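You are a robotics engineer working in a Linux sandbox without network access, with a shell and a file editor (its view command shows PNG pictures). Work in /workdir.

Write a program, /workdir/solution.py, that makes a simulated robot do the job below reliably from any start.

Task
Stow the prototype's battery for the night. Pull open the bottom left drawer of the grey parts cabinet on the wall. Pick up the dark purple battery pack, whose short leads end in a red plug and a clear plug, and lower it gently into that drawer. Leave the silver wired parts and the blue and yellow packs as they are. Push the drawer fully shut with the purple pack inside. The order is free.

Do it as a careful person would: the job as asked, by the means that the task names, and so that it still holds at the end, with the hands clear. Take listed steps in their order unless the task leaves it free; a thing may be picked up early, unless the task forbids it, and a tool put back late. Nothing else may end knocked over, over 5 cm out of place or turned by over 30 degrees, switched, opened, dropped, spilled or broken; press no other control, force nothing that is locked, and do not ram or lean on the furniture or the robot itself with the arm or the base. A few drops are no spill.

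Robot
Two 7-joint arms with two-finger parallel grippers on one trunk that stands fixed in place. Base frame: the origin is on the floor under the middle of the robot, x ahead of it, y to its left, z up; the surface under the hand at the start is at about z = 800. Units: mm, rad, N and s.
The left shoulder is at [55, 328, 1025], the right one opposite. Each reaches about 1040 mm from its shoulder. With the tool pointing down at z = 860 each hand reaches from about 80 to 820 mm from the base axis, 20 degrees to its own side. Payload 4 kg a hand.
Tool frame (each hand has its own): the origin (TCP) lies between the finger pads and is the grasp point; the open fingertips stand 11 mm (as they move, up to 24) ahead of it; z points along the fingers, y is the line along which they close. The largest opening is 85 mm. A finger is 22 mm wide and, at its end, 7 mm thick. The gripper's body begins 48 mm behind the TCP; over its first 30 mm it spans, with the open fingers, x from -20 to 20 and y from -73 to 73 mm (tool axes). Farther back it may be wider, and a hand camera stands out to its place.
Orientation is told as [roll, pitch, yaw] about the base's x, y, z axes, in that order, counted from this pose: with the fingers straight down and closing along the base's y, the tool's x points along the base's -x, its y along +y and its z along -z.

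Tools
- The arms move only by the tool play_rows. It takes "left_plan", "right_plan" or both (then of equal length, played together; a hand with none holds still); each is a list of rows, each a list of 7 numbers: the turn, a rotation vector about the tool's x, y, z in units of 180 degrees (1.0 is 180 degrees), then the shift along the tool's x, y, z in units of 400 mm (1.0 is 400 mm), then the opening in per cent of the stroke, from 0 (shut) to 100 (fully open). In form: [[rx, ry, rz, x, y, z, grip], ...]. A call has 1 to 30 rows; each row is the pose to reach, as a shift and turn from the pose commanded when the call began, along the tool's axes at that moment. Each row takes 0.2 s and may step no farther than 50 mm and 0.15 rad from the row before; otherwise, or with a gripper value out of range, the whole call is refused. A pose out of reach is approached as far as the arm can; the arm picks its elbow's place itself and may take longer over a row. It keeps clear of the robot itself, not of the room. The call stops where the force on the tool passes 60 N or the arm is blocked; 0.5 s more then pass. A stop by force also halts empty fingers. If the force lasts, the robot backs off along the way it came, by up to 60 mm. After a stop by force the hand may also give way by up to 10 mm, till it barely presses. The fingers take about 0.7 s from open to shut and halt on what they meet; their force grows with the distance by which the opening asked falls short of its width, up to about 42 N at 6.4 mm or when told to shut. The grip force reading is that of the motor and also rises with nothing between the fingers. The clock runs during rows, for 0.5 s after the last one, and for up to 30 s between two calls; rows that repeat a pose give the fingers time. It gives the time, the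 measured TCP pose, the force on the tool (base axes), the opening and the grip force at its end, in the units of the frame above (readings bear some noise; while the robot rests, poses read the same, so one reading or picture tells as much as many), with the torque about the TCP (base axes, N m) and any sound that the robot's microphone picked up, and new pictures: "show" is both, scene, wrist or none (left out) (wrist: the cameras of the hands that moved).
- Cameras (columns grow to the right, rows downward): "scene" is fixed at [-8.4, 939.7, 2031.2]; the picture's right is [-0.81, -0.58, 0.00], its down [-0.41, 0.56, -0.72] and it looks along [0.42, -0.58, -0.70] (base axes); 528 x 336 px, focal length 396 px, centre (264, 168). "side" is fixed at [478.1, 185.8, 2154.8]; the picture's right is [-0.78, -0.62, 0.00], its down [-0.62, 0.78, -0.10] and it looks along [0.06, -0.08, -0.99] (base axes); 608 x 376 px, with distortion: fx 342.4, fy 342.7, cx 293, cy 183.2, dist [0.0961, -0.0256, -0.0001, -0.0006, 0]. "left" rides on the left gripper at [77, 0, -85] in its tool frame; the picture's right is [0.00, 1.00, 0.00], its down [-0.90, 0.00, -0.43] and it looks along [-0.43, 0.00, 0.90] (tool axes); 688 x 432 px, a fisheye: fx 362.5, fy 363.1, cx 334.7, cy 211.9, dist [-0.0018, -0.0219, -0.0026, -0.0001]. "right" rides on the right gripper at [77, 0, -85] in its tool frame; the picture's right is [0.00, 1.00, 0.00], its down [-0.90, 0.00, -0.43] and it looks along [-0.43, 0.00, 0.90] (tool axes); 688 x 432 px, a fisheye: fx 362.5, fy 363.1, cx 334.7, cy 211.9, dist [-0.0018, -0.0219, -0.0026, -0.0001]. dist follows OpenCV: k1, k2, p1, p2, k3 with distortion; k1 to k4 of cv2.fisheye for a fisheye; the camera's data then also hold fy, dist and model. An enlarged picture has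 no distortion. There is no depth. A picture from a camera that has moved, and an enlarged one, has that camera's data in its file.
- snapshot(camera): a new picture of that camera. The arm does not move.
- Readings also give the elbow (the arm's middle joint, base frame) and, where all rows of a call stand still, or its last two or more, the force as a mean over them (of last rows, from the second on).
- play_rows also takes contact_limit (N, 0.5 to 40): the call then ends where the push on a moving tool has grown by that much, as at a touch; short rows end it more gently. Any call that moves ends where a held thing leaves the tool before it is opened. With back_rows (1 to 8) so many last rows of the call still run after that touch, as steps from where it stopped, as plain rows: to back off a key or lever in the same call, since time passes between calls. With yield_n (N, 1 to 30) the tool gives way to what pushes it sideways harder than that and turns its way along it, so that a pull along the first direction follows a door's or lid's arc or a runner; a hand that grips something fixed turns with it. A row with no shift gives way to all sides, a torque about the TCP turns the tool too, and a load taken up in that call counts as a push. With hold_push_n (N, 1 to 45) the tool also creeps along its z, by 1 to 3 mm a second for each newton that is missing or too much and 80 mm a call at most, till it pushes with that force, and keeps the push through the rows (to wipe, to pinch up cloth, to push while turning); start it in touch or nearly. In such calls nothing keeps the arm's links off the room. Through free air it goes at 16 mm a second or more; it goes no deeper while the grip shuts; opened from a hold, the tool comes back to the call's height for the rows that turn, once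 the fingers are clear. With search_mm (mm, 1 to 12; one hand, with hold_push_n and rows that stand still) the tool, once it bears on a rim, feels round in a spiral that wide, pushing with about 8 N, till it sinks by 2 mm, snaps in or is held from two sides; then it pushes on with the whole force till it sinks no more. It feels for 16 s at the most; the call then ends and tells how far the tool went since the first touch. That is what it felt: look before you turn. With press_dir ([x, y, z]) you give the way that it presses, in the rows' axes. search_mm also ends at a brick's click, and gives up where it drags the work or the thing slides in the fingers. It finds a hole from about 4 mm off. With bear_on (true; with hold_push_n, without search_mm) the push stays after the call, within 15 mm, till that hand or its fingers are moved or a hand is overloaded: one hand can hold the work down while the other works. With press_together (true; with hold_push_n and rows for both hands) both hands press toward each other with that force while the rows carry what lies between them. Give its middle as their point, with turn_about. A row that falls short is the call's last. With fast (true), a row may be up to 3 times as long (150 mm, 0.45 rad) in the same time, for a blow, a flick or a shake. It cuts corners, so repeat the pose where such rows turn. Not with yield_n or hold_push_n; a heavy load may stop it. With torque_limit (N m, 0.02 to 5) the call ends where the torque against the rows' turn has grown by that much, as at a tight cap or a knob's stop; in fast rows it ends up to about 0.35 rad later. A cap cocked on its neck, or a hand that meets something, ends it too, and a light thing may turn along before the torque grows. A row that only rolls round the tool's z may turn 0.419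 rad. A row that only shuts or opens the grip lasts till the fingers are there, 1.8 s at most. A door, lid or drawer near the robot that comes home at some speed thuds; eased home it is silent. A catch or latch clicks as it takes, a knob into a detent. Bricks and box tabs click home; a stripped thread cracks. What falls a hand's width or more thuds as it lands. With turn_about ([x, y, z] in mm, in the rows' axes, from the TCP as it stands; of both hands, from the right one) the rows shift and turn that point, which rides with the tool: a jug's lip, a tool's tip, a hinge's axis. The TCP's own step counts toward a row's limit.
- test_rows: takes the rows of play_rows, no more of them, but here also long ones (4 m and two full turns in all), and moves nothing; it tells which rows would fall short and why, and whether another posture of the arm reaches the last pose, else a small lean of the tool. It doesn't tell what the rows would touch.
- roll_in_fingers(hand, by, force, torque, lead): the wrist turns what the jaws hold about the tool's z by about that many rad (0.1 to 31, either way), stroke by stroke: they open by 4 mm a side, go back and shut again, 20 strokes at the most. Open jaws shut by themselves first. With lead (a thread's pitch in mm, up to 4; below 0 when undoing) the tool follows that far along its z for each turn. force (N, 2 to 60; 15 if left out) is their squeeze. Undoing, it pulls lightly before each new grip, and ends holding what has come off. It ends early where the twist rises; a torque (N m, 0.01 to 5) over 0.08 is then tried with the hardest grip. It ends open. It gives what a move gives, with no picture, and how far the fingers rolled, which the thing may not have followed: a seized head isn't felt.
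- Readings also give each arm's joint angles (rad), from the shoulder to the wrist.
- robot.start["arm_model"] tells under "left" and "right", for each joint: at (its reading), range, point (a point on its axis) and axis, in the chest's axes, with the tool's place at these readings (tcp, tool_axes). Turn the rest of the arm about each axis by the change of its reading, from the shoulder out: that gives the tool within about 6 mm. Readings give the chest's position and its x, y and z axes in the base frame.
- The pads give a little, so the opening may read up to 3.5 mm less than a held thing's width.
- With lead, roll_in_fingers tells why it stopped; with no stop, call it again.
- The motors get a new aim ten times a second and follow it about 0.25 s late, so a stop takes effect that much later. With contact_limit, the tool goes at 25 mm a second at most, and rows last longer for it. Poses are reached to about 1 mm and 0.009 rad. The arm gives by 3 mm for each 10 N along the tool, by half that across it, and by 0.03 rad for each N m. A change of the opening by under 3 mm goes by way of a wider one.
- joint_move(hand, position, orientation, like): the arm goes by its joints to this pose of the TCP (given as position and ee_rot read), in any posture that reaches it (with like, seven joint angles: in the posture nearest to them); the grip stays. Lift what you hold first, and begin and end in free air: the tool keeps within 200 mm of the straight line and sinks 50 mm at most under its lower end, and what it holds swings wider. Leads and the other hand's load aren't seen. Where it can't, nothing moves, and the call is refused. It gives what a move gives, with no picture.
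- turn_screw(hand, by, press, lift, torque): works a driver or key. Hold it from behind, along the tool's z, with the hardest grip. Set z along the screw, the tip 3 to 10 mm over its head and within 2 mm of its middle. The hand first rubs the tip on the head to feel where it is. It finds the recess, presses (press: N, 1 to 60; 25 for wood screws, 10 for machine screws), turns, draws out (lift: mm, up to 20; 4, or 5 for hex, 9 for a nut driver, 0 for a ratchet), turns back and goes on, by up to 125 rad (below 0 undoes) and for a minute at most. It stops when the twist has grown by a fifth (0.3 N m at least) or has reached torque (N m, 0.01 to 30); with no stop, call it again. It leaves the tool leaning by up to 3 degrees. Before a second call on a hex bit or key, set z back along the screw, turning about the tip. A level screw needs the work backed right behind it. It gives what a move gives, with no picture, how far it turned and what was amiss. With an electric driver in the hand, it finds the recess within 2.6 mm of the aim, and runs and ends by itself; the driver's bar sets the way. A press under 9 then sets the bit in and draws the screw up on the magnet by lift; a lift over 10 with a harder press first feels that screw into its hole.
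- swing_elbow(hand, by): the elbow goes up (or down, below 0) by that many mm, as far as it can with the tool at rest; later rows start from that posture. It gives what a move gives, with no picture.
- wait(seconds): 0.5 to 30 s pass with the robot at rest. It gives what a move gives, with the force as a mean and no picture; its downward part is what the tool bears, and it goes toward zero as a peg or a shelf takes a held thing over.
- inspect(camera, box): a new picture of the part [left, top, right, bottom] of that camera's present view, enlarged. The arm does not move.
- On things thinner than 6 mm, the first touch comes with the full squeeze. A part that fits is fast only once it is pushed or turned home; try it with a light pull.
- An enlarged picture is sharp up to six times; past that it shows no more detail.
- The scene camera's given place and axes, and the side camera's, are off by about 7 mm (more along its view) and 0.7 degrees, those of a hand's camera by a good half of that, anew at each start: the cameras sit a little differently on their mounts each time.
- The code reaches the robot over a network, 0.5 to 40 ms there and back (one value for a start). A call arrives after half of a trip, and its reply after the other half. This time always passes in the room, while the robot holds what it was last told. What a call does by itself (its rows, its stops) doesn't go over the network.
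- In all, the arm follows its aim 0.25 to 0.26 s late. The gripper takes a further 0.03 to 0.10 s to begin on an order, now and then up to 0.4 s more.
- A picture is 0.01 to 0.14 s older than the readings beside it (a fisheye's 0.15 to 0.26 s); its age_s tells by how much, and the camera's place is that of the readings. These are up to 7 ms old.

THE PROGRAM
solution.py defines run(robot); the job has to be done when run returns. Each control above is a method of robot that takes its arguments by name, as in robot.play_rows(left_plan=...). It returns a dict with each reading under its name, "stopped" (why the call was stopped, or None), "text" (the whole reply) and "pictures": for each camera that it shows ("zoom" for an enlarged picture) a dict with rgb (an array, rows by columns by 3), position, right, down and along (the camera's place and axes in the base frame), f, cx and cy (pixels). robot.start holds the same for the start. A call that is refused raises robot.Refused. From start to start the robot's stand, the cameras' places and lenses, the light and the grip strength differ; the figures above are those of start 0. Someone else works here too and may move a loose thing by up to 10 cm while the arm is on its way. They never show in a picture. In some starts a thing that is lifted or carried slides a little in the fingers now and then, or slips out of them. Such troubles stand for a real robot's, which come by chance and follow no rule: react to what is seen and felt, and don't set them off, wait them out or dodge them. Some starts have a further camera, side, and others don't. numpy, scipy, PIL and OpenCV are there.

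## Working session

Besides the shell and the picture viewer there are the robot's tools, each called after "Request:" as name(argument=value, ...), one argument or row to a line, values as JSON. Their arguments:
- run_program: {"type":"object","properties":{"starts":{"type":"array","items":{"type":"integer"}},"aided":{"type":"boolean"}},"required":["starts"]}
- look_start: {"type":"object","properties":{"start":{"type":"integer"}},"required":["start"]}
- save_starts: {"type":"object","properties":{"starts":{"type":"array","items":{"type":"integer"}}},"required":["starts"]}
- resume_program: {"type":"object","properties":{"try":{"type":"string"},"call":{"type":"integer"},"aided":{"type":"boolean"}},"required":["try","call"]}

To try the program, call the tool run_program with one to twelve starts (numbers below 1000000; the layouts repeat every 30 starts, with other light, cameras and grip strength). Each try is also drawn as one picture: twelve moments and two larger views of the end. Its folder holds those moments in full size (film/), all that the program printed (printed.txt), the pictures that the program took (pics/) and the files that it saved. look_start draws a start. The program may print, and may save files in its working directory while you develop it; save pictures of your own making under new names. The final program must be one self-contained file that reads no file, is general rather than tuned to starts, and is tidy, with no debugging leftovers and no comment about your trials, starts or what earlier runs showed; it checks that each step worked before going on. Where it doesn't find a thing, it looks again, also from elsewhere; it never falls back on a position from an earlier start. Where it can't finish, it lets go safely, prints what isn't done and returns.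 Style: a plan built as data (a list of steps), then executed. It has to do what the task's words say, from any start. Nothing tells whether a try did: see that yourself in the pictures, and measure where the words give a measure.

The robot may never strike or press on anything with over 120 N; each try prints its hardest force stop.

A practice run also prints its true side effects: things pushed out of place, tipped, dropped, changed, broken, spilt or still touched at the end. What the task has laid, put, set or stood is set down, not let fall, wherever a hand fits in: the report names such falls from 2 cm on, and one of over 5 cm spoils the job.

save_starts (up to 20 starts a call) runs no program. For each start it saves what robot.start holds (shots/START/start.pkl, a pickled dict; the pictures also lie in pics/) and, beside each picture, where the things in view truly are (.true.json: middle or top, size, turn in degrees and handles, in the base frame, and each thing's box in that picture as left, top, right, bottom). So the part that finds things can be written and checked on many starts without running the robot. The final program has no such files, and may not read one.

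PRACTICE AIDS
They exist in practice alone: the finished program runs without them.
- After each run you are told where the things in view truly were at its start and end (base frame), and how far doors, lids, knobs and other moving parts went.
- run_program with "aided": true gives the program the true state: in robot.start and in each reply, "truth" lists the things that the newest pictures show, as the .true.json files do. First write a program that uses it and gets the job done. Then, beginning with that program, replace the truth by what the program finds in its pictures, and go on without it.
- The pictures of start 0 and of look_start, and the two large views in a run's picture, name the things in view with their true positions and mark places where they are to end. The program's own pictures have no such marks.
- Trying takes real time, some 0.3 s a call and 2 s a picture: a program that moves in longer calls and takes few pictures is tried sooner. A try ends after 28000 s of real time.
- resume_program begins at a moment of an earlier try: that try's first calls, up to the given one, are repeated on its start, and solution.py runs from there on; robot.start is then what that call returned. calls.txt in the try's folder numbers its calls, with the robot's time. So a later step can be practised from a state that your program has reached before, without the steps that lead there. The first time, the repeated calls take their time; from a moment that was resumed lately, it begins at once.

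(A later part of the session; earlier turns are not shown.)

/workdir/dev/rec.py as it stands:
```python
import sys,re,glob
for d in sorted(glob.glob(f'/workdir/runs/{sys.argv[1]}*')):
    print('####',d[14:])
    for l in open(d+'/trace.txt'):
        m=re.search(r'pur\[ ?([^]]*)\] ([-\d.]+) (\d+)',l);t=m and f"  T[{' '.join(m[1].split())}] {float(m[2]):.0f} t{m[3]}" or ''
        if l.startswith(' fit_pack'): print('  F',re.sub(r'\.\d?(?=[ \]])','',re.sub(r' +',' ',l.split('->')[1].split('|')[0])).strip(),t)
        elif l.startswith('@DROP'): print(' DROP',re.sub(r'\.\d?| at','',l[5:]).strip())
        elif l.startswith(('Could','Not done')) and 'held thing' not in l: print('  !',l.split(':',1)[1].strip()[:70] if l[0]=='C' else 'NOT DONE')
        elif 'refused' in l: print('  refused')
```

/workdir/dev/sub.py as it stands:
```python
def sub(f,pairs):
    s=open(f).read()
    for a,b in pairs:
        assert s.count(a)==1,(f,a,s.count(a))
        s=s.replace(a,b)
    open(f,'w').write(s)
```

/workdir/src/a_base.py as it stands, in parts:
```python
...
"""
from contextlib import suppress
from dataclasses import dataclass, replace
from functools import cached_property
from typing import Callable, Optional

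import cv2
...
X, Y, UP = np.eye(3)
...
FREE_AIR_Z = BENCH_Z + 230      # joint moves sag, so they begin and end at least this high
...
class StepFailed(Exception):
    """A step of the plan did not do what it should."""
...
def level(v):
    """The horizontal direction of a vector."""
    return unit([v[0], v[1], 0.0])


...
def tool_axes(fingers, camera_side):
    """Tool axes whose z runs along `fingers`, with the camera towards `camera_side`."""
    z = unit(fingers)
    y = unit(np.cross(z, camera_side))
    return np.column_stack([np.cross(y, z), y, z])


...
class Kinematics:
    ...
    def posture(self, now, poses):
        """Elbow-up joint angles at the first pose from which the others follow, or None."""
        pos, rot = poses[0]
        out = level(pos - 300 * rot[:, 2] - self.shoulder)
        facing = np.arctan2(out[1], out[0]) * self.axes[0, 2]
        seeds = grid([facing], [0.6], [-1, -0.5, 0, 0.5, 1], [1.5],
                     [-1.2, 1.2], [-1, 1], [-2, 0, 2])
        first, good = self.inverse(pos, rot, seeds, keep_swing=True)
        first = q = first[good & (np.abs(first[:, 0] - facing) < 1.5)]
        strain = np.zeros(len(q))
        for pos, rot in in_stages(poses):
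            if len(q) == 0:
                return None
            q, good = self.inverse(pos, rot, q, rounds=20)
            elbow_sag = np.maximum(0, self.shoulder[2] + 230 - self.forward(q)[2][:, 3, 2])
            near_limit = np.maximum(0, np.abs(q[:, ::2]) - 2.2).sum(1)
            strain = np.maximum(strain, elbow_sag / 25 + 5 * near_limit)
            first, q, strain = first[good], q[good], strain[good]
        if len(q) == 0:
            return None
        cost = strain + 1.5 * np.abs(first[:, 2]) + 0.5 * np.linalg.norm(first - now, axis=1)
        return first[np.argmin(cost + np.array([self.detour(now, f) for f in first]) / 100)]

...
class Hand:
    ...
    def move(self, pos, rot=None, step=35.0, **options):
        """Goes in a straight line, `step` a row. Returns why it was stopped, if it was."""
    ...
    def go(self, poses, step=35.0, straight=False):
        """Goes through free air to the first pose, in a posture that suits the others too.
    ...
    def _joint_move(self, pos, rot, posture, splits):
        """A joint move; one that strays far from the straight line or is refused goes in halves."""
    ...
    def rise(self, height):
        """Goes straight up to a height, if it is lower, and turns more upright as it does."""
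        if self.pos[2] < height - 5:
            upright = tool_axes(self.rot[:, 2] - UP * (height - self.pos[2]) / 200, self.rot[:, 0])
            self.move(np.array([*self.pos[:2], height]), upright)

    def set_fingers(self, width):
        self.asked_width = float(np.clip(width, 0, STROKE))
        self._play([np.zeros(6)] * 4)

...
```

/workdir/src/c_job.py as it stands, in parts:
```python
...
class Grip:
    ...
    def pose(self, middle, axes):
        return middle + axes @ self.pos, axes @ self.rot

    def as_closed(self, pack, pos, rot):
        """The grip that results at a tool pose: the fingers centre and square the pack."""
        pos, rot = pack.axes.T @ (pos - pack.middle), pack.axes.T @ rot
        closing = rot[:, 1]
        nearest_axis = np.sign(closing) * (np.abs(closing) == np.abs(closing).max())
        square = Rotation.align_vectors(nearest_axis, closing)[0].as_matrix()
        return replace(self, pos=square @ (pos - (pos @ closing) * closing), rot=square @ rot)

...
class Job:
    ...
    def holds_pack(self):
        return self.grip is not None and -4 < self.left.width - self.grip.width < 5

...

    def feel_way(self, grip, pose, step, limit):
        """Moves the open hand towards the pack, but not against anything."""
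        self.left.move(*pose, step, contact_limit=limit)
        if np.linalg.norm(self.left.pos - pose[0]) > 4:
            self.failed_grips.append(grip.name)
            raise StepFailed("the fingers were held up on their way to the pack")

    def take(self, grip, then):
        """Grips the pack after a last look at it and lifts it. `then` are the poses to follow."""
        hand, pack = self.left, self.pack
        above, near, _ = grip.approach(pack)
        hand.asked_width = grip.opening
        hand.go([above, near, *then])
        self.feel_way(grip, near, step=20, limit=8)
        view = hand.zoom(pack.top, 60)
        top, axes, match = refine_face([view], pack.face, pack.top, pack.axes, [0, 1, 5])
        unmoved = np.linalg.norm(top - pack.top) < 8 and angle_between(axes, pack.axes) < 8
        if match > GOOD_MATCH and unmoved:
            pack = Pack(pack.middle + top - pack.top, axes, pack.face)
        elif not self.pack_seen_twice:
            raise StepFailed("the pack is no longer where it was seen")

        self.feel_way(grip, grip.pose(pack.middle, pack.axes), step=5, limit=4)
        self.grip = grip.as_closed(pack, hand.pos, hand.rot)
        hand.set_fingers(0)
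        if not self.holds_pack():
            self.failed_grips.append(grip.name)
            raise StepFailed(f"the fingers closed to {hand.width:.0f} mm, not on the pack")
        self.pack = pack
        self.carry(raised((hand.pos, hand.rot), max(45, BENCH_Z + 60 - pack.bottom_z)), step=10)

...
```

```bash
cd /workdir && python - <<'E'
exec(open('dev/sub.py').read())
sub('src/a_base.py',[
("from contextlib import suppress\n","from contextlib import contextmanager, suppress\n"),
("from functools import cached_property\n","from functools import cached_property\nfrom itertools import product\n"),
("""        pos, rot = poses[0]
        if pos[2] < FREE_AIR_Z:
            pos = np.array([pos[0], pos[1], FREE_AIR_Z])
            rot = tool_axes(rot[:, 2] - UP, rot[:, 0])
        for ahead in (poses, poses[:2]):
            posture = self.kinematics.posture(self.joints, [(pos, rot), *ahead])
            if posture is not None:
                break
        else:
            raise StepFailed(f"the {self.name} hand has no posture for {np.round(poses[0][0])}")
        self.rise(FREE_AIR_Z)
        self._joint_move(pos, rot, posture, splits=2)
""","""        \"\"\"Goes by the joints to the first pose or, if that is low, to free air above it.\"\"\"
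        (pos, rot), entries = poses[0], poses[:1]
        if pos[2] < FREE_AIR_Z:
            above, nearer = np.array([*pos[:2], FREE_AIR_Z]), level(self.kinematics.shoulder - pos)
            entries = [(above + back * nearer, tool_axes(rot[:, 2] - UP, rot[:, 0]))
                       for back in (0, 80)]
        for entry, ahead in product(entries, (poses, poses[:2])):
            posture = self.kinematics.posture(self.joints, [entry, *ahead])
            if posture is not None:
                break
        else:
            raise StepFailed(f"the {self.name} hand has no posture for {np.round(pos)}")
        self.rise(FREE_AIR_Z)
        self._joint_move(*entry, posture, splits=2)
""")])
sub('src/c_job.py',[
('''    def feel_way(self, grip, pose, step, limit):
        """Moves the open hand towards the pack, but not against anything."""
        self.left.move(*pose, step, contact_limit=limit)
        if np.linalg.norm(self.left.pos - pose[0]) > 4:
            self.failed_grips.append(grip.name)
            raise''','''    @contextmanager
    def trying(self, grip):
        """Counts a failure against the grip, so that another one is chosen next time."""
        try:
            yield
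        except (StepFailed, self.left.robot.Refused):
            self.failed_grips.append(grip.name)
            raise

    def feel_way(self, pose, step, limit):
        """Moves the open hand towards the pack, but not against anything."""
        self.left.move(*pose, step, contact_limit=limit)
        if np.linalg.norm(self.left.pos - pose[0]) > 4:
            raise'''),
('''        hand.go([above, near, *then])
        self.feel_way(grip, near, step=20, limit=8)
''','''        with self.trying(grip):
            hand.go([above, near, *then])
            self.feel_way(near, step=20, limit=8)
'''),
('''        self.feel_way(grip, grip.pose(pack.middle, pack.axes), step=5, limit=4)
        self.grip = grip.as_closed(pack, hand.pos, hand.rot)
        hand.set_fingers(0)
        if not self.holds_pack():
            self.failed_grips.append(grip.name)
            raise StepFailed(f"the fingers closed to {hand.width:.0f} mm, not on the pack")
''','''        with self.trying(grip):
            self.feel_way(grip.pose(pack.middle, pack.axes), step=5, limit=4)
            self.grip = grip.as_closed(pack, hand.pos, hand.rot)
            hand.set_fingers(0)
            if not self.holds_pack():
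                raise StepFailed(f"the fingers closed to {hand.width:.0f} mm, not on the pack")
''')])
E
grep -n "feel_way\|_change_posture" dev/over.py; dev/build.sh dev/scen_nose.py; awk 'length>100' src/*.py
```

```text
(no output)
```

Request:
run_program(
  starts=[44,46,47],
  aided=true,
)

```text
start 44: the program ran to its end; ended at 473 s after 267 calls; force stops 0; side effects: none; picture: runs/039_start44/film.png
truly, at the start (base frame, mm): bottom left parts cabinet drawer middle [955.0, 76.0, 1089.0], slid to 0.0 (shut 0.0, open 125.0); purple battery pack middle [619.0, 605.0, 843.0], turned -88.0 degrees; bottom left parts cabinet drawer inside top [956.0, 76.0, 1072.0], turned -90.0 degrees; parts dish middle [600.0, -295.0, 821.0], turned -90.0 degrees; bare spare frame middle [534.0, -130.0, 801.0], turned -20.0 degrees; red battery plug middle [608.0, 541.0, 846.0], turned 162.0 degrees; blue spare pack middle [620.0, 205.0, 808.0], turned 0.0 degrees
truly, at the end (base frame, mm): bottom left parts cabinet drawer middle [955.0, 76.0, 1089.0], slid to 0.0 (shut 0.0, open 125.0); purple battery pack middle [355.0, 280.0, 810.0], turned -41.0 degrees; bottom left parts cabinet drawer inside top [956.0, 76.0, 1072.0], turned -90.0 degrees; red pack lead middle [366.0, 281.0, 818.0]; black pack lead middle [365.0, 281.0, 817.0]; red balance lead middle [323.0, 312.0, 811.0]; black balance lead middle [324.0, 314.0, 810.0]; black balance lead middle [324.0, 316.0, 809.0]; clear balance plug middle [301.0, 326.0, 815.0], turned -104.0 degrees; black balance lead middle [325.0, 317.0, 809.0]; red battery plug middle [398.0, 231.0, 813.0], turned -149.0 degrees; black sleeved pack cable middle [320.0, 291.0, 804.0]; blue spare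 pack middle [620.0, 205.0, 808.0], turned 0.0 degrees; yellow spare pack middle [620.0, 135.0, 808.0], turned 0.0 degrees; parts dish middle [600.0, -295.0, 821.0], turned -90.0 degrees; red spare pack lead middle [686.0, 211.0, 803.0]
truly, parts that move: bottom left parts cabinet drawer slides from 0 (shut) to 125 (open) mm: 0 at the start, 0 to 0 on the way, 0 at the end; charger mode dial turns from -40 (shut) to 40 (open) degrees: -40 at the start, -40 to -40 on the way, -40 at the end

start 46: the program ran to its end; ended at 592 s after 311 calls; force stops 1, the hardest at 60 N; side effects: regulator tipped; regulator was pushed out of place; picture: runs/039_start46/film.png
truly, at the start (base frame, mm): bottom left parts cabinet drawer middle [955.0, 76.0, 1089.0], slid to 0.0 (shut 0.0, open 125.0); purple battery pack middle [619.0, 605.0, 843.0], turned -88.0 degrees; bottom left parts cabinet drawer inside top [956.0, 76.0, 1072.0], turned -90.0 degrees; parts dish middle [600.0, -295.0, 821.0], turned -90.0 degrees; bare spare frame middle [534.0, -130.0, 801.0], turned -20.0 degrees; red battery plug middle [608.0, 541.0, 846.0], turned 162.0 degrees; blue spare pack middle [620.0, 205.0, 808.0], turned 0.0 degrees
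truly, at the end (base frame, mm): bottom left parts cabinet drawer middle [955.0, 76.0, 1089.0], slid to 0.0 (shut 0.0, open 125.0); purple battery pack middle [343.0, 299.0, 814.0], turned -128.0 degrees; bottom left parts cabinet drawer inside top [956.0, 76.0, 1072.0], turned -90.0 degrees; black sleeved pack cable middle [358.0, 331.0, 828.0]; red battery plug middle [303.0, 259.0, 830.0], turned 53.0 degrees; black pack lead middle [345.0, 289.0, 810.0]; red pack lead middle [346.0, 289.0, 809.0]; red balance lead middle [373.0, 333.0, 810.0]; black balance lead middle [373.0, 334.0, 809.0]; black balance lead middle [373.0, 335.0, 807.0]; black balance lead middle [372.0, 336.0, 805.0]; clear balance plug middle [392.0, 351.0, 814.0], turned -129.0 degrees; blue spare pack middle [620.0, 205.0, 808.0], turned 0.0 degrees; parts dish middle [600.0, -295.0, 821.0], turned -90.0 degrees; yellow spare pack middle [620.0, 135.0, 808.0], turned 0.0 degrees; bare spare frame middle [534.0, -130.0, 801.0], turned -20.0 degrees
truly, parts that move: bottom left parts cabinet drawer slides from 0 (shut) to 125 (open) mm: 0 at the start, 0 to 0 on the way, 0 at the end; charger mode dial turns from -40 (shut) to 40 (open) degrees: -40 at the start, -40 to -40 on the way, -40 at the end

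start 47: the program ran to its end; ended at 725 s after 415 calls; force stops 0; side effects: none; picture: runs/039_start47/film.png
truly, at the start (base frame, mm): bottom left parts cabinet drawer middle [955.0, 76.0, 1089.0], slid to 0.0 (shut 0.0, open 125.0); purple battery pack middle [619.0, 605.0, 843.0], turned -88.0 degrees; bottom left parts cabinet drawer inside top [956.0, 76.0, 1072.0], turned -90.0 degrees; parts dish middle [600.0, -295.0, 821.0], turned -90.0 degrees; bare spare frame middle [534.0, -130.0, 801.0], turned -20.0 degrees; red battery plug middle [608.0, 541.0, 846.0], turned 162.0 degrees; blue spare pack middle [620.0, 205.0, 808.0], turned 0.0 degrees
truly, at the end (base frame, mm): bottom left parts cabinet drawer middle [955.0, 76.0, 1089.0], slid to 0.0 (shut 0.0, open 125.0); purple battery pack middle [368.0, 340.0, 814.0], turned -124.0 degrees; bottom left parts cabinet drawer inside top [956.0, 76.0, 1072.0], turned -90.0 degrees; black sleeved pack cable middle [380.0, 370.0, 830.0]; red balance lead middle [395.0, 377.0, 810.0]; black balance lead middle [395.0, 378.0, 809.0]; black pack lead middle [371.0, 330.0, 808.0]; red pack lead middle [371.0, 329.0, 807.0]; black balance lead middle [395.0, 378.0, 807.0]; red battery plug middle [335.0, 285.0, 822.0], turned 66.0 degrees; black balance lead middle [395.0, 379.0, 805.0]; clear balance plug middle [413.0, 396.0, 814.0], turned -125.0 degrees; blue spare pack middle [620.0, 205.0, 808.0], turned 0.0 degrees; parts dish middle [600.0, -295.0, 821.0], turned -90.0 degrees; axle carrier middle [629.0, 603.0, 823.0], turned -91.0 degrees; LED strip offcut middle [594.0, 638.0, 804.0]
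truly, parts that move: bottom left parts cabinet drawer slides from 0 (shut) to 125 (open) mm: 0 at the start, 0 to 0 on the way, 0 at the end; charger mode dial turns from -40 (shut) to 40 (open) degrees: -40 at the start, -40 to -40 on the way, -40 at the end
```

```bash
cd /workdir; python dev/rec.py 039 | cut -c1-110; grep -n -B8 -A6 "60 N\|force" runs/039_start46/trace.txt | cut -c1-200 | head -60
```

```text
#### 039_start44
  F front[618 602 843] -87 t0 m0.93   T[619 605 843] -88 t0
  F front[406 625 809] -86 t16 m0.90   T[408 629 811] -88 t11
  F front[618 666 816] -67 t18 m0.26   T[619 669 816] -68 t32
  F front[617 665 816] -65 t33 m0.61   T[619 669 816] -68 t32
  F front[618 666 816] -67 t23 m0.25   T[619 669 816] -68 t32
  F front[620 666 815 ] -63 t21 m0.50   T[619 669 816] -68 t32
  ! the fingers were held up on their way to the pack.
  F front[618 668 817] -66 t19 m0.15   T[619 670 816] -67 t32
  F front[619 667 815] -61 t21 m0.46   T[619 670 816] -67 t32
  ! the fingers were held up on their way to the pack.
  F front[618 667 816] -66 t19 m0.16   T[619 670 816] -67 t32
  F front[610 689 811] 113 t7 m0.35   T[619 670 816] -67 t32
  F front[363 281 809] -49 t0 m0.87   T[363 285 810] -51 t3
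  ! not ready.
  refused
  refused
  refused
  ! it found no way there; nothing moved.
  F front[360 281 808] -53 t18 m0.83   T[361 286 810] -54 t7
  refused
  refused
  ! it found no way there; nothing moved.
  refused
  F front[362 283 809] -53 t0 m0.81   T[361 286 810] -54 t7
  refused
  refused
  refused
  ! it found no way there; nothing moved.
  refused
  refused
  refused
  ! it found no way there; nothing moved.
  refused
  refused
  refused
  ! it found no way there; nothing moved.
  ! NOT DONE
#### 039_start46
  F front[620 604 842] -87 t0 m0.89   T[619 605 843] -88 t0
  F front[427 654 808] -78 t0 m0.82   T[426 655 809] -79 t2
  F front[427 654 808 ] -78 t0 m0.89   T[426 655 809] -79 t2
  ! the fingers were held up on their way to the pack.
  F front[428 654 808] -78 t0 m0.78   T[426 655 809] -79 t2
  F front[428 654 808 ] -78 t0 m0.91   T[426 655 809] -79 t2
  F front[617 666 817 ] -71 t24 m0.49   T[616 667 818] -72 t33
  F front[619 666 817] -68 t22 m0.62   T[616 667 818] -72 t33
  F front[617 666 818 ] -71 t23 m0.40   T[616 667 818] -72 t33
  F front[616 665 818 ] -69 t33 m0.72   T[616 667 818] -72 t33
  ! the fingers were held up on their way to the pack.
  F None m0.00   T[617 668 817] -78 t26
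  F front[617 667 815] -75 t26 m0.66   T[617 668 817] -78 t26
  ! the fingers were held up on their way to the pack.
  F None m0.00   T[617 668 817] -78 t26
  F front[617 667 816] -75 t26 m0.69   T[617 668 817] -78 t26
  F front[351 297 808] 131 t0 m0.84   T[350 298 809] 132 t2
  ! not ready.
  refused
  refused
  ! it found no way there; nothing moved.
  F front[351 298 808 ] 131 t0 m0.84   T[350 298 809] 132 t2
  F front[354 296 808] 133 t14 m0.82   T[352 296 809] 134 t2
  ! not ready.
  F spine[343 298 814 ] -128 t0 m0.56   T[343 299 814] -128 t90
#### 039_start47
  F front[621 605 843] -87 t0 m0.86   T[619 605 843] -88 t0
  F front[414 603 809] -85 t0 m0.80   T[412 602 809] -86 t3
  F front[414 603 808] -85 t0 m0.91   T[412 602 809] -86 t3
  F front[416 607 809] -84 t0 m0.89   T[413 606 810] -85 t5
  F front[616 665 816] -54 t28 m0.59   T[614 665 816] -56 t36
  F front[615 665 815] -53 t36 m0.77   T[614 665 816] -56 t36
  F front[616 665 817] -54 t30 m0.58   T[614 665 816] -56 t36
  F front[615 664 815] -53 t36 m0.77   T[614 665 816] -56 t36
  ! the fingers were held up on their way to the pack.
  F front[616 665 816] -54 t28 m0.58   T[614 665 816] -56 t35
  F front[616 665 814] -54 t29 m0.72   T[614 665 816] -56 t35
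  refused
  F front[381 347 808] 131 t17 m0.82   T[378 345 809] 131 t2
  ! not ready.
  refused
  refused
  ! it found no way there; nothing moved.
  F front[380 345 808] 130 t11 m0.78   T[378 345 809] 131 t2
  F front[379 344 808 ] 130 t0 m0.84   T[378 345 809] 131 t2
  refused
  refused
  F front[387 346 808] 134 t12 m0.78   T[384 346 809] 135 t2
  refused
  refused
  ! it found no way there; nothing moved.
  refused
  F front[386 346 808] 133 t12 m0.74   T[384 346 809] 135 t2
  F front[388 348 808] 132 t23 m0.89   T[384 346 809] 135 t2
  ! the fingers were held up on their way to the pack.
  refused
  F front[385 345 808 ] 133 t0 m0.74   T[384 346 809] 135 t2
  F front[388 348 808] 132 t23 m0.88   T[384 346 809] 135 t2
  F front[379 340 808] 136 t12 m0.86   T[376 338 809] 137 t1
  ! not ready.
  refused
  F front[376 339 808] 135 t10 m0.71   T[374 339 810] 136 t3
  F front[375 338 808 ] 134 t0 m0.85   T[374 339 810] 136 t3
  F front[353 374 808 ] -175 t0 m0.51   T[351 375 809] -176 t1
  F front[353 375 808 ] -175 t0 m0.91   T[351 375 809] -176 t1
  F spine[368 341 814 ] -124 t0 m0.54   T[368 340 814] -124 t90
20-      [24] l [591.5 602.8 889.3] w85.4 F[ 0.   0.3 -0.3] q[-1.3  0.8 -0.8  2.  -0.  -0.1  0.8] el1323.3 
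21- last look front[619.8 604.  842.6] -86.6 t0 m0.93 | D0.0 pur[619 605 843] -88.0 0 red[608 541 846] 162.0 82 cle[616 676 848] -151.0 86
22-      [26] l [607.1 602.5 858.6] w85.4 F[ 0.  -0.9 -0.2] q[-1.2  0.9 -0.8  2.  -0.  -0.2  0.8] el1302.7 
23-      [27] l [607.1 603.  859.5] w62.8 F[-0.7 -0.5  3.2] q[-1.2  0.9 -0.8  2.  -0.  -0.2  0.8] el1300.0 
24-      [28] l [606.3 604.1 904.3] w62.8 F[-0.5  0.5 -1.1] q[-1.2  0.8 -0.8  1.9 -0.1 -0.1  0.8] el1334.5 
25-      [30] l [407.2 655.9 891.3] w62.8 F[ 0.2  0.3 -0.3] q[-2.   0.9 -1.1  2.2  0.2  0.1  1. ] el1292.9 
26-      [31] l [408.9 653.4 850. ] w62.8 F[-0.4  0.5 -1.1] q[-1.9  1.  -1.   2.2  0.3 -0.1  1. ] el1274.6 
27-      [32] l [407.1 653.1 824.8] w62.8 F[0.1 0.6 0.7] q[-1.9  1.  -0.9  2.2  0.3 -0.1  1. ] el1251.3 STOP
28:   [33] stopped: stopped in row 1 (left hand): the force on the tool passed its limit at 60 N (th
29-      [33] l [407.7 652.5 826.2] w64.8 F[0.6 0.4 1.1] q[-1.9  1.  -0.9  2.2  0.3 -0.1  1. ] el1255.8 STOP
30:   [33] stops so far: 1, the hardest at 60 N
31-      [34] l [391.9 652.5 865. ] w85.2 F[-0.4 -0.5 -0.6] q[-2.   0.9 -1.1  2.2  0.3 -0.   1. ] el1280.9 
32:   [34] stops so far: 1, the hardest at 60 N
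33-      [35] l [394.4 652.2 930.1] w85.2 F[ 0.4 -0.2  0.6] q[-1.9  0.6 -1.1  2.1  0.2  0.3  0.8] el1364.8 
34:   [35] stops so far: 1, the hardest at 60 N
35-      [37] l [365.  697.2 929.1] w85.2 F[-0.1 -0.2  0.6] q[-1.3  0.3 -0.4  2.   0.1  0.4  0.1] el1425.7 
36:   [37] stops so far: 1, the hardest at 60 N
37-      [39] l [408.4 646.1 928.5] w85.2 F[-1.  -0.5 -0.2] q[-1.   0.3 -0.3  2.1  0.2  0.4 -0.2] el1427.9 
38:   [39] stops so far: 1, the hardest at 60 N
39-      [41] l [456.5 605.  931.2] w85.2 F[-0.2 -0.4  0.2] q[-0.7  0.3 -0.2  2.   0.3  0.4 -0.5] el1425.8 
40:   [41] stops so far: 1, the hardest at 60 N
41-      [42] l [453.8 600.  931.7] w85.2 F[ 0.6  0.1 -0.1] q[-0.7  0.3 -0.2  2.   0.3  0.4 -0.5] el1427.6 
42:   [42] stops so far: 1, the hardest at 60 N
43- fit_pack [420. 655. 808.] -> front[427.9 654.3 808.2] -78.6 t0 m0.82 | D0.0 pur[426 655 809] -79.0 2 red[426 591 809] 171.0 80 cle[412 725 816] -142.0 85
44-      [45] l [451.4 613.3 950.2] w85.2 F[-0.4 -0.2  0. ] q[-0.4  0.4 -0.1  1.7  0.5  0.9 -0.6] el1406.6 
45:   [45] stops so far: 1, the hardest at 60 N
46-      [48] l [443.3 667.5 955.4] w85.2 F[-0.4  0.6 -0.4] q[-0.9  0.5 -0.2  1.5  0.1  1.1 -0.1] el1387.0 
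47:   [48] stops so far: 1, the hardest at 60 N
48-      [51] l [387.2 683.9 944.9] w85.2 F[ 0.1 -0.6 -0.3] q[-1.4  0.5 -0.4  1.8 -0.3  0.8  0.4] el1404.9 
49:   [51] stops so far: 1, the hardest at 60 N
50-      [54] l [350.6 649.  932.6] w85.2 F[-0.6  0.1  0.8] q[-2.   0.5 -1.1  2.3 -0.7  0.1  1. ] el1398.2 
51:   [54] stops so far: 1, the hardest at 60 N
52-   [56] test_rows: left hand would fall short: row 1 (row 1: joint 4 at its end (1 is at the shoulder); short by 15.0 mm and 0.105 rad; no clear posture reaches the last pose from here; it does wit
53-      [58] l [410.3 579.9 934.3] w85.2 F[-0.3  0.5  0.7] q[ 0.2  0.3  0.5  2.3 -1.8 -0.4  1.6] el1429.5 
54:   [58] stops so far: 1, the hardest at 60 N
55- fit_pack [427.9 654.3 808.2] -> front[427.9 654.2 808. ] -78.6 t0 m0.89 | D0.0 pur[426 655 809] -79.0 2 red[426 591 809] 171.0 80 cle[412 725 816] -142.0 85
56-      [60] l [ 408.7  579.3 1029.6] w54.2 F[ 0.6 -0.5 -0.9] q[-0.3  0.1  0.   1.9 -2.7 -0.8  2.6] el1445.1 
57:   [60] stops so far: 1, the hardest at 60 N
58-   [61] joint_move left [ 419.  612. 1030.] [-1.   0.2  0.2  2.5 -2.   1.   2. ]
59:   [61] stops so far: 1, the hardest at 60 N
60-   [62] joint_move left [ 425.  629. 1030.] [-1.   0.5  0.2  1.6 -0.9  1.4  0.5]
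61:   [62] stops so far: 1, the hardest at 60 N
62-   [63] joint_move left [ 430.  645. 1030.] [-0.6  0.4  0.1  1.4  0.1  1.3 -1.1]
63:   [63] stops so far: 1, the hardest at 60 N
64-      [64] l [429.5 645.7 941.3] w54.2 F[ 0.3  0.7 -0.6] q[-0.5  0.5  0.1  1.6  0.2  1.  -1.3] el1404.9 
65:   [64] stops so far: 1, the hardest at 60 N
66-      [65] l [432.2 644.9 874.2] w54.2 F[ 0.3 -0.4 -0.2] q[-0.5  0.6  0.1  1.7  0.2  0.8 -1.3] el1383.4 
67:   [65] stops so far: 1, the hardest at 60 N
68-Could not arrange: the fingers were held up on their way to the pack.
69-== [65] 119.8s free the left hand
70-      [66] l [429.6 645.6 904.6] w54.2 F[-0.1 -0.3  1.1] q[-0.5  0.5  0.1  1.7  0.2  0.9 -1.3] el1391.7 
71:   [66] stops so far: 1, the hardest at 60 N
72-      [67] l [430.9 644.5 955.9] w54.2 F[-0.3 -0.3  0. ] q[-0.6  0.4  0.1  1.6  0.1  1.  -1.2] el1402.8 
73:   [67] stops so far: 1, the hardest at 60 N
74-== [67] 122.7s f
75-      [68] l [ 428.2  644.2 1029.6] w85.2 F[ 0.3 -1.3  0.8] q[-0.6  0.4  0.   1.4  0.1  1.3 -1.2] el1411.6 
76:   [68] stops so far: 1, the hardest at 60 N
77-   [69] joint_move left [ 376.  697. 1030.] [-0.9  0.3 -0.   1.6 -0.   1.1  0.2]
78:   [69] stops so far: 1, the hardest at 60 N
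79-      [70] l [373.5 697.7 930.3] w85.2 F[-0.9  0.1 -0.1] q[-1.   0.3 -0.1  2.  -0.1  0.4  0.3] el1426.8 
```

```bash
cd /workdir && grep -n "\[33\]" runs/039_start46/trace.txt | head -3; sed -n 30,36p runs/039_start46/calls.txt | cut -c1-400; echo; awk '/not ready/{f=1} f' runs/039_start44/trace.txt | cut -c1-230 | head -60; cat dev/over.py
```

```text
28:   [33] stopped: stopped in row 1 (left hand): the force on the tool passed its limit at 60 N (th
29:      [33] l [407.7 652.5 826.2] w64.8 F[0.6 0.4 1.1] q[-1.9  1.  -0.9  2.2  0.3 -0.1  1. ] el1255.8 STOP
30:   [33] stops so far: 1, the hardest at 60 N
30 54.5 s play_rows
31 55.9 s play_rows
32 59.4 s play_rows
33 60.1 s play_rows
34 61.8 s play_rows
35 63.1 s play_rows
36 63.4 s test_rows

Could not see how the pack stands: not ready.
== [199] 344.0s free the left hand
== [199] 344.0s stand the pack on a clear patch
      [200] l [ 397.5  268.2 1031. ] w53.7 F[-0.8  0.3 -0.1] q[ 0.8  0.1  0.4  1.9 -2.9 -1.2  1.5] el1440.1 
   [200] refused joint_move: it found no way there; nothing moved
      [202] l [359.  287.8 947.2] w53.7 F[ 0.6 -0.3 -0.3] q[ 1.9 -0.7  1.3  2.2 -2.4 -1.   3.1] el1349.5 
      [203] l [357.4 289.1 873.4] w53.7 F[-0.4  0.4 -0.3] q[ 2.  -0.9  1.5  2.4 -2.1 -1.   2.8] el1297.4 
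 last look front[361.8 283.3 809.5] -52.5 t0 m0.65 | D0.0 pur[363 285 810] -51.0 3 cle[318 339 818] -114.0 83 red[396 229 811] -159.0 81
      [205] l [358.9 287.9 831.2] w53.7 F[0.6 0.  0.2] q[ 2.1 -0.9  1.6  2.4 -1.9 -0.9  2.7] el1274.6 
      [206] l [358.9 288.  831.5] w28.0 F[0.8 0.1 1.2] q[ 2.1 -0.9  1.6  2.4 -1.9 -0.9  2.7] el1274.6 
      [207] l [357.3 287.8 889. ] w28.0 F[ 0.2  0.1 -0.6] q[ 2.  -0.9  1.4  2.4 -2.1 -1.   2.8] el1290.7 
   [208] test_rows: left hand would fall short: row 1, 2, 3, 4 (row 1: joint 6, 7 at its end (1 is at the shoulder); short by 3.0 mm and 0.367 rad; another posture of the arm reaches the last pose)
      [209] l [ 356.3  287.1 1030.3] w28.0 F[-0.4 -0.1 -0.9] q[ 2.1 -0.9  1.   2.  -2.4 -1.6  2.8] el1276.1 
   [209] refused joint_move: it found no way there; nothing moved
   [210] test_rows: left hand would fall short: row 1, 2, 3, 4 (row 1: joint 6, 7 at its end (1 is at the shoulder); short by 19.0 mm and 0.401 rad; another posture of the arm reaches the last pose)
   [210] refused joint_move: it found no way there; nothing moved
Could not stand the pack on a clear patch: it found no way there; nothing moved.
== [210] 373.1s free the left hand
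      [211] l [358.4 286.5 973.7] w28.0 F[-0.2  0.7 -0.9] q[ 2.1 -1.   1.1  2.1 -2.3 -1.5  2.7] el1253.4 
      [212] l [358.9 288.2 918.9] w28.0 F[ 0.3  0.2 -0.1] q[ 2.2 -1.1  1.2  2.2 -2.1 -1.4  2.7] el1226.4 
      [213] l [358.4 288.  863.8] w28.0 F[ 0.3 -0.8 -0.1] q[ 2.2 -1.2  1.3  2.3 -2.  -1.4  2.6] el1197.4 
      [214] l [358.6 287.2 834.4] w28.0 F[ 0.2 -0.2  0.4] q[ 2.2 -1.2  1.4  2.4 -1.9 -1.3  2.5] el1174.0 STOP
      [215] l [358.6 287.3 834.4] w53.8 F[-0.7 -0.4  0.2] q[ 2.2 -1.2  1.4  2.4 -1.9 -1.3  2.5] el1174.0 
      [216] l [357.4 290.1 880.1] w53.8 F[ 1.  -0.3  0. ] q[ 2.2 -1.1  1.3  2.3 -2.  -1.4  2.6] el1210.0 
      [217] l [357.9 289.7 909.5] w53.8 F[-0.8  0.2 -0.7] q[ 2.2 -1.1  1.2  2.3 -2.1 -1.4  2.7] el1225.3 
      [218] l [358.3 288.2 958. ] w53.8 F[ 0.   0.2 -0.9] q[ 2.2 -1.   1.1  2.1 -2.2 -1.5  2.7] el1252.6 
== [218] 403.2s find the purple pack
      [219] l [ 358.   288.8 1029.7] w85.1 F[0.4 0.1 0.2] q[ 2.2 -0.9  1.   2.  -2.4 -1.7  2.8] el1283.7 
   [220] joint_move left [ 295.  305. 1030.] [ 1.  -0.2  0.5  2.1 -2.8 -1.3  1.4]
      [221] l [293.1 305.  936.1] w85.1 F[-0.1 -0.4  0.1] q[ 1.  -0.   0.4  2.4 -2.6 -0.9  1. ] el1447.8 
      [223] l [352.3 273.2 936.6] w85.1 F[ 0.3  0.1 -0.2] q[ 1.   0.2  0.4  2.2 -2.6 -0.9  1.1] el1441.1 
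      [225] l [408.9 239.6 937.5] w85.1 F[1.1 0.2 0.4] q[ 0.9  0.3  0.4  2.  -2.7 -0.9  1.2] el1428.7 
 fit_pack [361.8 283.3 809.5] -> front[360.4 281.7 808.8] -53.7 t18 m0.83 | D0.0 pur[361 286 810] -54.0 7 red[390 228 814] -163.0 84 cle[319 343 816] -117.0 82
== [226] 414.6s stand the pack on a clear patch
      [227] l [ 408.7  239.6 1033.1] w54.5 F[-0.4  0.   0.2] q[ 0.8  0.1  0.3  1.8 -2.9 -1.2  1.5] el1439.4 
   [227] refused joint_move: it found no way there; nothing moved
   [228] test_rows: left hand would fall short: row 4, 5 (row 4: joint 6, 7 at its end (1 is at the shoulder); short by 2.0 mm and 0.576 rad; another posture of the arm reaches the last pose)
   [229] joint_move left [ 400.  263. 1057.] [ 1.  -0.  -0.1  2.5 -1.8 -1.1 -0.1]
   [229] refused joint_move: it found no way there; nothing moved
Could not stand the pack on a clear patch: it found no way there; nothing moved.
== [229] 429.9s free the left hand
== [229] 429.9s find the purple pack
   [229] refused joint_move: it found no way there; nothing moved
      [231] l [292.8 302.6 936.7] w85.0 F[-0.2  0.9  0. ] q[ 0.9  0.   0.2  2.4 -2.6 -0.9  1. ] el1444.0 
      [233] l [350.5 272.5 934.8] w85.0 F[0.3 0.3 0.3] q[ 0.8  0.2  0.2  2.2 -2.6 -0.9  1.1] el1438.3 
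      [235] l [406.5 238.8 937.2] w85.0 F[ 0.7 -0.3  0. ] q[ 0.8  0.3  0.2  2.  -2.7 -0.9  1.2] el1428.6 
 fit_pack [360.4 281.7 808.8] -> front[362.2 283.5 809.2] -53.2 t0 m0.81 | D0.0 pur[361 286 810] -54.0 7 red[390 228 814] -163.0 84 cle[319 343 816] -117.0 82
== [236] 436.5s stand the pack on a clear patch
      [237] l [ 406.   237.6 1030.9] w54.5 F[-0.3  0.5  0.1] q[ 0.7  0.1  0.2  1.8 -2.8 -1.2  1.5] el1440.4 
   [237] refused joint_move: it found no way there; nothing moved
      [239] l [368.4 277.  948.3] w54.5 F[0.4 0.2 1.2] q[ 0.5  0.3  0.2  1.9 -3.1 -1.1  0.6] el1432.1 
      [240] l [367.4 276.5 871.3] w54.5 F[ 0.4  0.4 -0.5] q[ 0.5  0.4  0.2  2.1 -3.1 -0.9  0.6] el1414.2 
 last look front[363.5 284.6 809.2] -52.4 t0 m0.90 | D0.0 pur[361 286 810] -54.0 7 red[390 228 814] -163.0 84 cle[319 343 816] -117.0 82
      [242] l [365.6 281.1 831.5] w54.5 F[-0.5 -0.3 -0.1] q[ 0.2  0.5 -0.1  2.1 -2.9 -0.8  0.4] el1399.3 
      [243] l [365.6 281.1 831.7] w28.4 F[ 0.5 -0.2  0.3] q[ 0.2  0.5 -0.1  2.1 -2.9 -0.8  0.4] el1399.3 
   [244] stopped: stopped in row 8 (left hand): the held thing left the tool; the commanded pose i
      [244] l [365.8 281.  890.4] w0.0 F[ 1.1 -0.3 -0.1] q[ 0.2  0.4 -0.2  2.  -2.9 -0.9  0.5] el1420.6 STOP
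Could not stand the pack on a clear patch: the left hand was stopped in row 8 (left hand): the held thing left the tool.
== [244] 460.0s free the left hand
      [245] l [365.8 281.  890.4] w11.9 F[ 0.  -0.9 -0.3] q[ 0.2  0.4 -0.2  2.  -2.9 -0.9  0.5] el1420.6 


# ======== development overlay
import pickle,time
LOG=[];NAMES=('purple battery pack','red battery plug','clear balance plug','bottom left parts cabinet drawer')
class Spy:
    def __init__(s,r): s.r=r;s.start=r.start;s.Refused=r.Refused;s.fresh={};s.n=0;s.step='';s.t=0
    def __getattr__(s,k):
        f=getattr(s.r,k)
        def g(**kw):
            try: o=f(**kw)
            except s.Refused as e: say(f'   [{s.n}] refused {k}: {e}');raise
            s.n+=1;s.t=o.get('time',s.t)
            if o.get('truth'): s.fresh={t['name']:t for t in o['truth'] if t['name'] in NAMES}
            if o.get('stopped') and 'as was asked' not in o['stopped']: say(f'   [{s.n}] stopped: '+o['stopped'][:80])
            if k=='test_rows':
                if 'every row' not in o['text']: say(f'   [{s.n}] test_rows: '+o['text'][:200])
            elif k not in('inspect','snapshot'):
                if k=='joint_move': say(f"   [{s.n}] joint_move {kw['hand']} {np.round(kw['position'])} {np.array(o[kw['hand']+'_joint angles'])}")
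                for h in('left','right'):
                    if h+'_plan' in kw: say(f"      [{s.n}] {h[0]} {np.array(o[h+'_position'])} w{o[h+'_gripper_width']} F{np.array(o[h+'_ft_force'])} q{np.array(o[h+'_joint angles'])} el{o[h+'_elbow'][2]} {'STOP' if o['stopped'] else ''}")
                for l in o['text'].split('\n'):
                    if not l.startswith(('left_','right_','time','chest','left joints','right joints','stopped')): say(f'   [{s.n}] '+l[:200])
            return o
        return g
TRACE=open('trace.txt','w')
def say(t): TRACE.write(t+'\n');TRACE.flush()
def tp():
    return ' '.join(f"{n[:3]}{np.array(t.get('centre')).astype(int)} {t.get('yaw')} {t.get('tilt')}" if n[0]!='b' else f"D{t.get('now')}" for n,t in SPY.fresh.items())
def ps(p): return 'None' if p is None else f"{p.face.name}{p.middle} {np.degrees(np.arctan2(p.nose[1],p.nose[0])):.1f} t{p.tilt:.0f}"
def wrap_view(name):
    f=getattr(Hand,name)
    def g(h,*a):
        v=f(h,*a);d=dict(v.__dict__);d['rgb']=cv2.imencode('.png',v.rgb.astype('u1'))[1].tobytes()
        LOG.append(dict(tag=SPY.step,n=SPY.n,hand=h.name,pos=h.pos,rot=h.rot,width=h.width,view=d,truth=dict(SPY.fresh),args=a));return v
    setattr(Hand,name,g)
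wrap_view('look');wrap_view('zoom')
_fp,_fh,_rf,_att,_run,_print=fit_pack,slide_in_hand,refine_face,attempt,run,print
def fit_pack(v,g,fl):
    p=_fp(v,g,fl);say(f' fit_pack {g} -> {ps(p)} m{p and face_match(v,p.face,p.top,p.axes) or 0:.2f} | {tp()}');return p
def slide_in_hand(v,h):
    p,c=_fh(v,h);say(f' held {ps(h)} -> slide {p} c{c:.2f} | {tp()} {SPY.fresh.get(NAMES[0],{}).get("foot_top_z")}');return p,c
def refine_face(v,f,t,a,free):
    o=_rf(v,f,t,a,free)
    if len(free)<6: say(f' last look {ps(Pack(o[0]-o[1][:,2]*f.height/2,o[1],f))} m{o[2]:.2f} | {tp()}')
    return o
_sf=Hand.set_fingers
def peek(tag,h):
    h.zoom(h.pos,150);f=SPY.fresh.get(NAMES[0],{}).get('foot_top_z');say(f'@{tag} z{h.pos[2]:.1f} {tp()} {f}')
def set_fingers(h,w):
    if SPY.step=='lower_pack' and PEEK: peek('before',h)
    _sf(h,w)
Hand.set_fingers=set_fingers;PEEK=True
def print(*a): say(' '.join(map(str,a)))
def attempt(robot,goal,action,*a):
    SPY.step=action.__name__;say(f'== [{SPY.n}] {SPY.t}s {goal}');r=_att(robot,goal,action,*a)
    if a and action.__name__ in('find_drawer','open_drawer') and a[0].drawer: d=a[0].drawer;say(f' drawer {d.front} {np.degrees(d.inward[1]):.2f} {d.out:.1f}')
    return r
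def run(robot):
    global SPY
    np.set_printoptions(precision=1,suppress=True);SPY=Spy(robot)
    try: _run(SPY)
    finally: pickle.dump(LOG,open('log.pkl','wb'))
```

```bash
cd /workdir && grep -v "stops so far" runs/039_start46/trace.txt | awk '/held up/{c++} c>=2' | grep -v "^      \[.*w85" | cut -c1-200 | head -50; grep -c refused runs/03[0-3]*/trace.txt 2>/dev/null | grep -v ":0"
```

```text
Could not stand the pack on a clear patch: the fingers were held up on their way to the pack.
== [166] 291.8s free the left hand
== [168] 294.7s find the purple pack
 fit_pack [616.8 665.8 818. ] -> None m0.00 | D0.0 pur[617 668 817] -78.0 26 red[619 608 841] 164.0 103
 fit_pack [616.8 665.8 818. ] -> front[617.6 667.2 815.6] -75.6 t26 m0.66 | D0.0 pur[617 668 817] -78.0 26 red[619 608 841] 164.0 103
== [193] 318.3s stand the pack on a clear patch
      [194] l [ 583.6  595.  1029.9] w53.7 F[ 0.3 -0.2  0.8] q[-0.3  0.4  0.   1.5 -2.7 -0.9  2.8] el1407.6 
   [195] joint_move left [ 576.  602. 1030.] [-0.1  0.3  0.4  2.1 -2.5  0.1  2.4]
   [196] joint_move left [ 569.  610. 1030.] [-0.9  0.5  0.   2.2 -2.1  1.1  2.1]
   [197] joint_move left [ 562.  617. 1030.] [-0.9  0.8  0.1  1.1 -1.   1.7  0.4]
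   [198] joint_move left [ 554.  624. 1030.] [-0.5  0.7  0.1  0.9  0.   1.6 -1.3]
      [199] l [625.5 663.8 949.2] w53.7 F[-0.7  0.1 -0.5] q[-0.5  1.1  0.1  0.3  0.   1.8 -1.3] el1214.6 
      [200] l [619.9 664.  880.1] w53.7 F[0.2 0.9 0.2] q[-0.5  1.1  0.1  0.6  0.   1.6 -1.3] el1219.8 
Could not stand the pack on a clear patch: the fingers were held up on their way to the pack.
== [200] 353.7s free the left hand
      [201] l [621.2 665.8 911.4] w53.7 F[ 0.5 -0.4 -0.6] q[-0.5  1.1  0.1  0.5  0.   1.7 -1.3] el1220.8 
      [202] l [620.8 665.2 960.1] w53.7 F[-0.8  0.1 -0.5] q[-0.5  1.1  0.1  0.4  0.   1.8 -1.3] el1229.9 
== [202] 356.6s find the purple pack
   [204] joint_move left [ 596.  692. 1029.] [-0.8  0.8 -0.8  0.9  0.7  1.4 -0.6]
   [205] joint_move left [ 574.  719. 1030.] [-0.7  0.7  0.   1.  -0.   1.3  0.1]
 fit_pack [617.6 667.2 815.6] -> None m0.00 | D0.0 pur[617 668 817] -78.0 26 red[619 608 841] 164.0 103
 fit_pack [617.6 667.2 815.6] -> front[617.3 667.6 816.3] -75.8 t26 m0.69 | D0.0 pur[617 668 817] -78.0 26 red[619 608 841] 164.0 103
== [229] 390.8s stand the pack on a clear patch
      [230] l [ 586.8  597.5 1027.5] w54.0 F[ 0.4 -0.8 -0.6] q[-0.7  0.5 -0.6  1.5 -2.4 -1.   2.5] el1394.5 
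   [231] joint_move left [ 546.  639. 1030.] [-1.   0.9 -1.   0.8 -2.6 -1.7 -1.5]
      [232] l [613.4 683.7 948.7] w54.0 F[ 0.1  0.8 -1.3] q[-0.8  1.2 -0.9  0.2 -2.6 -1.9 -1.3] el1165.9 
      [233] l [615.8 681.6 873.9] w54.0 F[-0.4 -0.1  0.7] q[-0.9  1.3 -1.   0.5 -2.6 -1.7 -1.3] el1155.1 
 last look front[617.7 666.8 816.3] -77.1 t26 m0.12 | D0.0 pur[617 668 817] -78.0 26
      [235] l [614.9 673.6 834.2] w54.0 F[ 0.1 -0.6  0.2] q[-0.9  1.3 -1.   0.6 -2.6 -1.6 -1.3] el1143.6 
      [236] l [615.1 673.6 834.5] w32.1 F[0.7 0.3 0.6] q[-0.9  1.3 -1.   0.6 -2.6 -1.6 -1.3] el1143.6 
      [237] l [615.  673.8 886.1] w32.1 F[ 0.3 -0.6 -0.1] q[-0.9  1.3 -1.   0.5 -2.6 -1.7 -1.3] el1163.8 
      [239] l [345.8 291.1 877. ] w32.5 F[ 0.  -0.6 -1.4] q[-0.6  0.9 -1.5  2.1 -2.2 -1.4 -0.4] el1289.0 
      [240] l [347.1 291.6 838.6] w32.5 F[ 0.3 -0.5 -0.4] q[-0.6  1.  -1.4  2.1 -2.1 -1.3 -0.5] el1267.4 
      [241] l [347.9 293.4 831.3] w32.5 F[-0.3 -0.2 -0.2] q[-0.6  1.  -1.4  2.1 -2.1 -1.3 -0.5] el1265.3 STOP
      [242] l [347.9 293.4 831.3] w54.1 F[ 0.5 -1.  -0.5] q[-0.6  1.  -1.4  2.1 -2.1 -1.3 -0.5] el1265.3 
      [243] l [350.3 288.3 876.7] w54.1 F[ 1.  -0.4  0.6] q[-0.6  0.9 -1.5  2.1 -2.2 -1.4 -0.4] el1288.5 
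      [244] l [351.5 288.2 930. ] w54.1 F[ 0.6 -0.3 -0.1] q[-0.7  0.8 -1.6  2.  -2.3 -1.5 -0.4] el1311.9 
== [244] 443.3s see how the pack stands
      [245] l [ 349.9  288.7 1029.1] w84.7 F[0.2 0.  0.4] q[-0.8  0.7 -1.8  1.8 -2.5 -1.6 -0.2] el1345.5 
   [246] joint_move left [ 280.  315. 1030.] [ 1.  -0.3  0.5  2.1 -2.8 -1.3  1.4]
      [247] l [280.5 315.7 930.7] w84.7 F[ 0.7 -0.1 -0.4] q[ 1.  -0.   0.3  2.4 -2.6 -0.9  1. ] el1447.8 
      [249] l [338.7 284.8 931.9] w84.7 F[-0.1  0.3 -0.4] q[ 1.   0.1  0.4  2.3 -2.6 -0.9  1.1] el1442.7 
      [251] l [397.  259.6 929.5] w84.7 F[-0.4  0.4 -0.4] q[ 0.9  0.3  0.4  2.1 -2.7 -0.9  1.2] el1426.1 
 fit_pack [345. 295. 808.] -> front[351.3 297.6 808.1] 131.7 t0 m0.84 | D0.0 pur[350 298 809] 132.0 2 cle[399 246 816] 69.0 85 red[319 354 810] 20.0 79
Could not see how the pack stands: not ready.
== [252] 456.6s free the left hand
== [252] 456.6s stand the pack on a clear patch
      [253] l [ 396.6  257.3 1032.3] w84.7 F[ 0.7  0.2 -1. ] q[ 0.8  0.1  0.4  1.9 -2.9 -1.2  1.5] el1446.7 
   [253] refused joint_move: it found no way there; nothing moved
   [254] test_rows: left hand would fall short: row 5, 6 (row 5: joint 6, 7 at its end (1 is at the shoulder); short by 1.0 mm and 0.471 rad; another posture of the arm reaches the last pose)
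```

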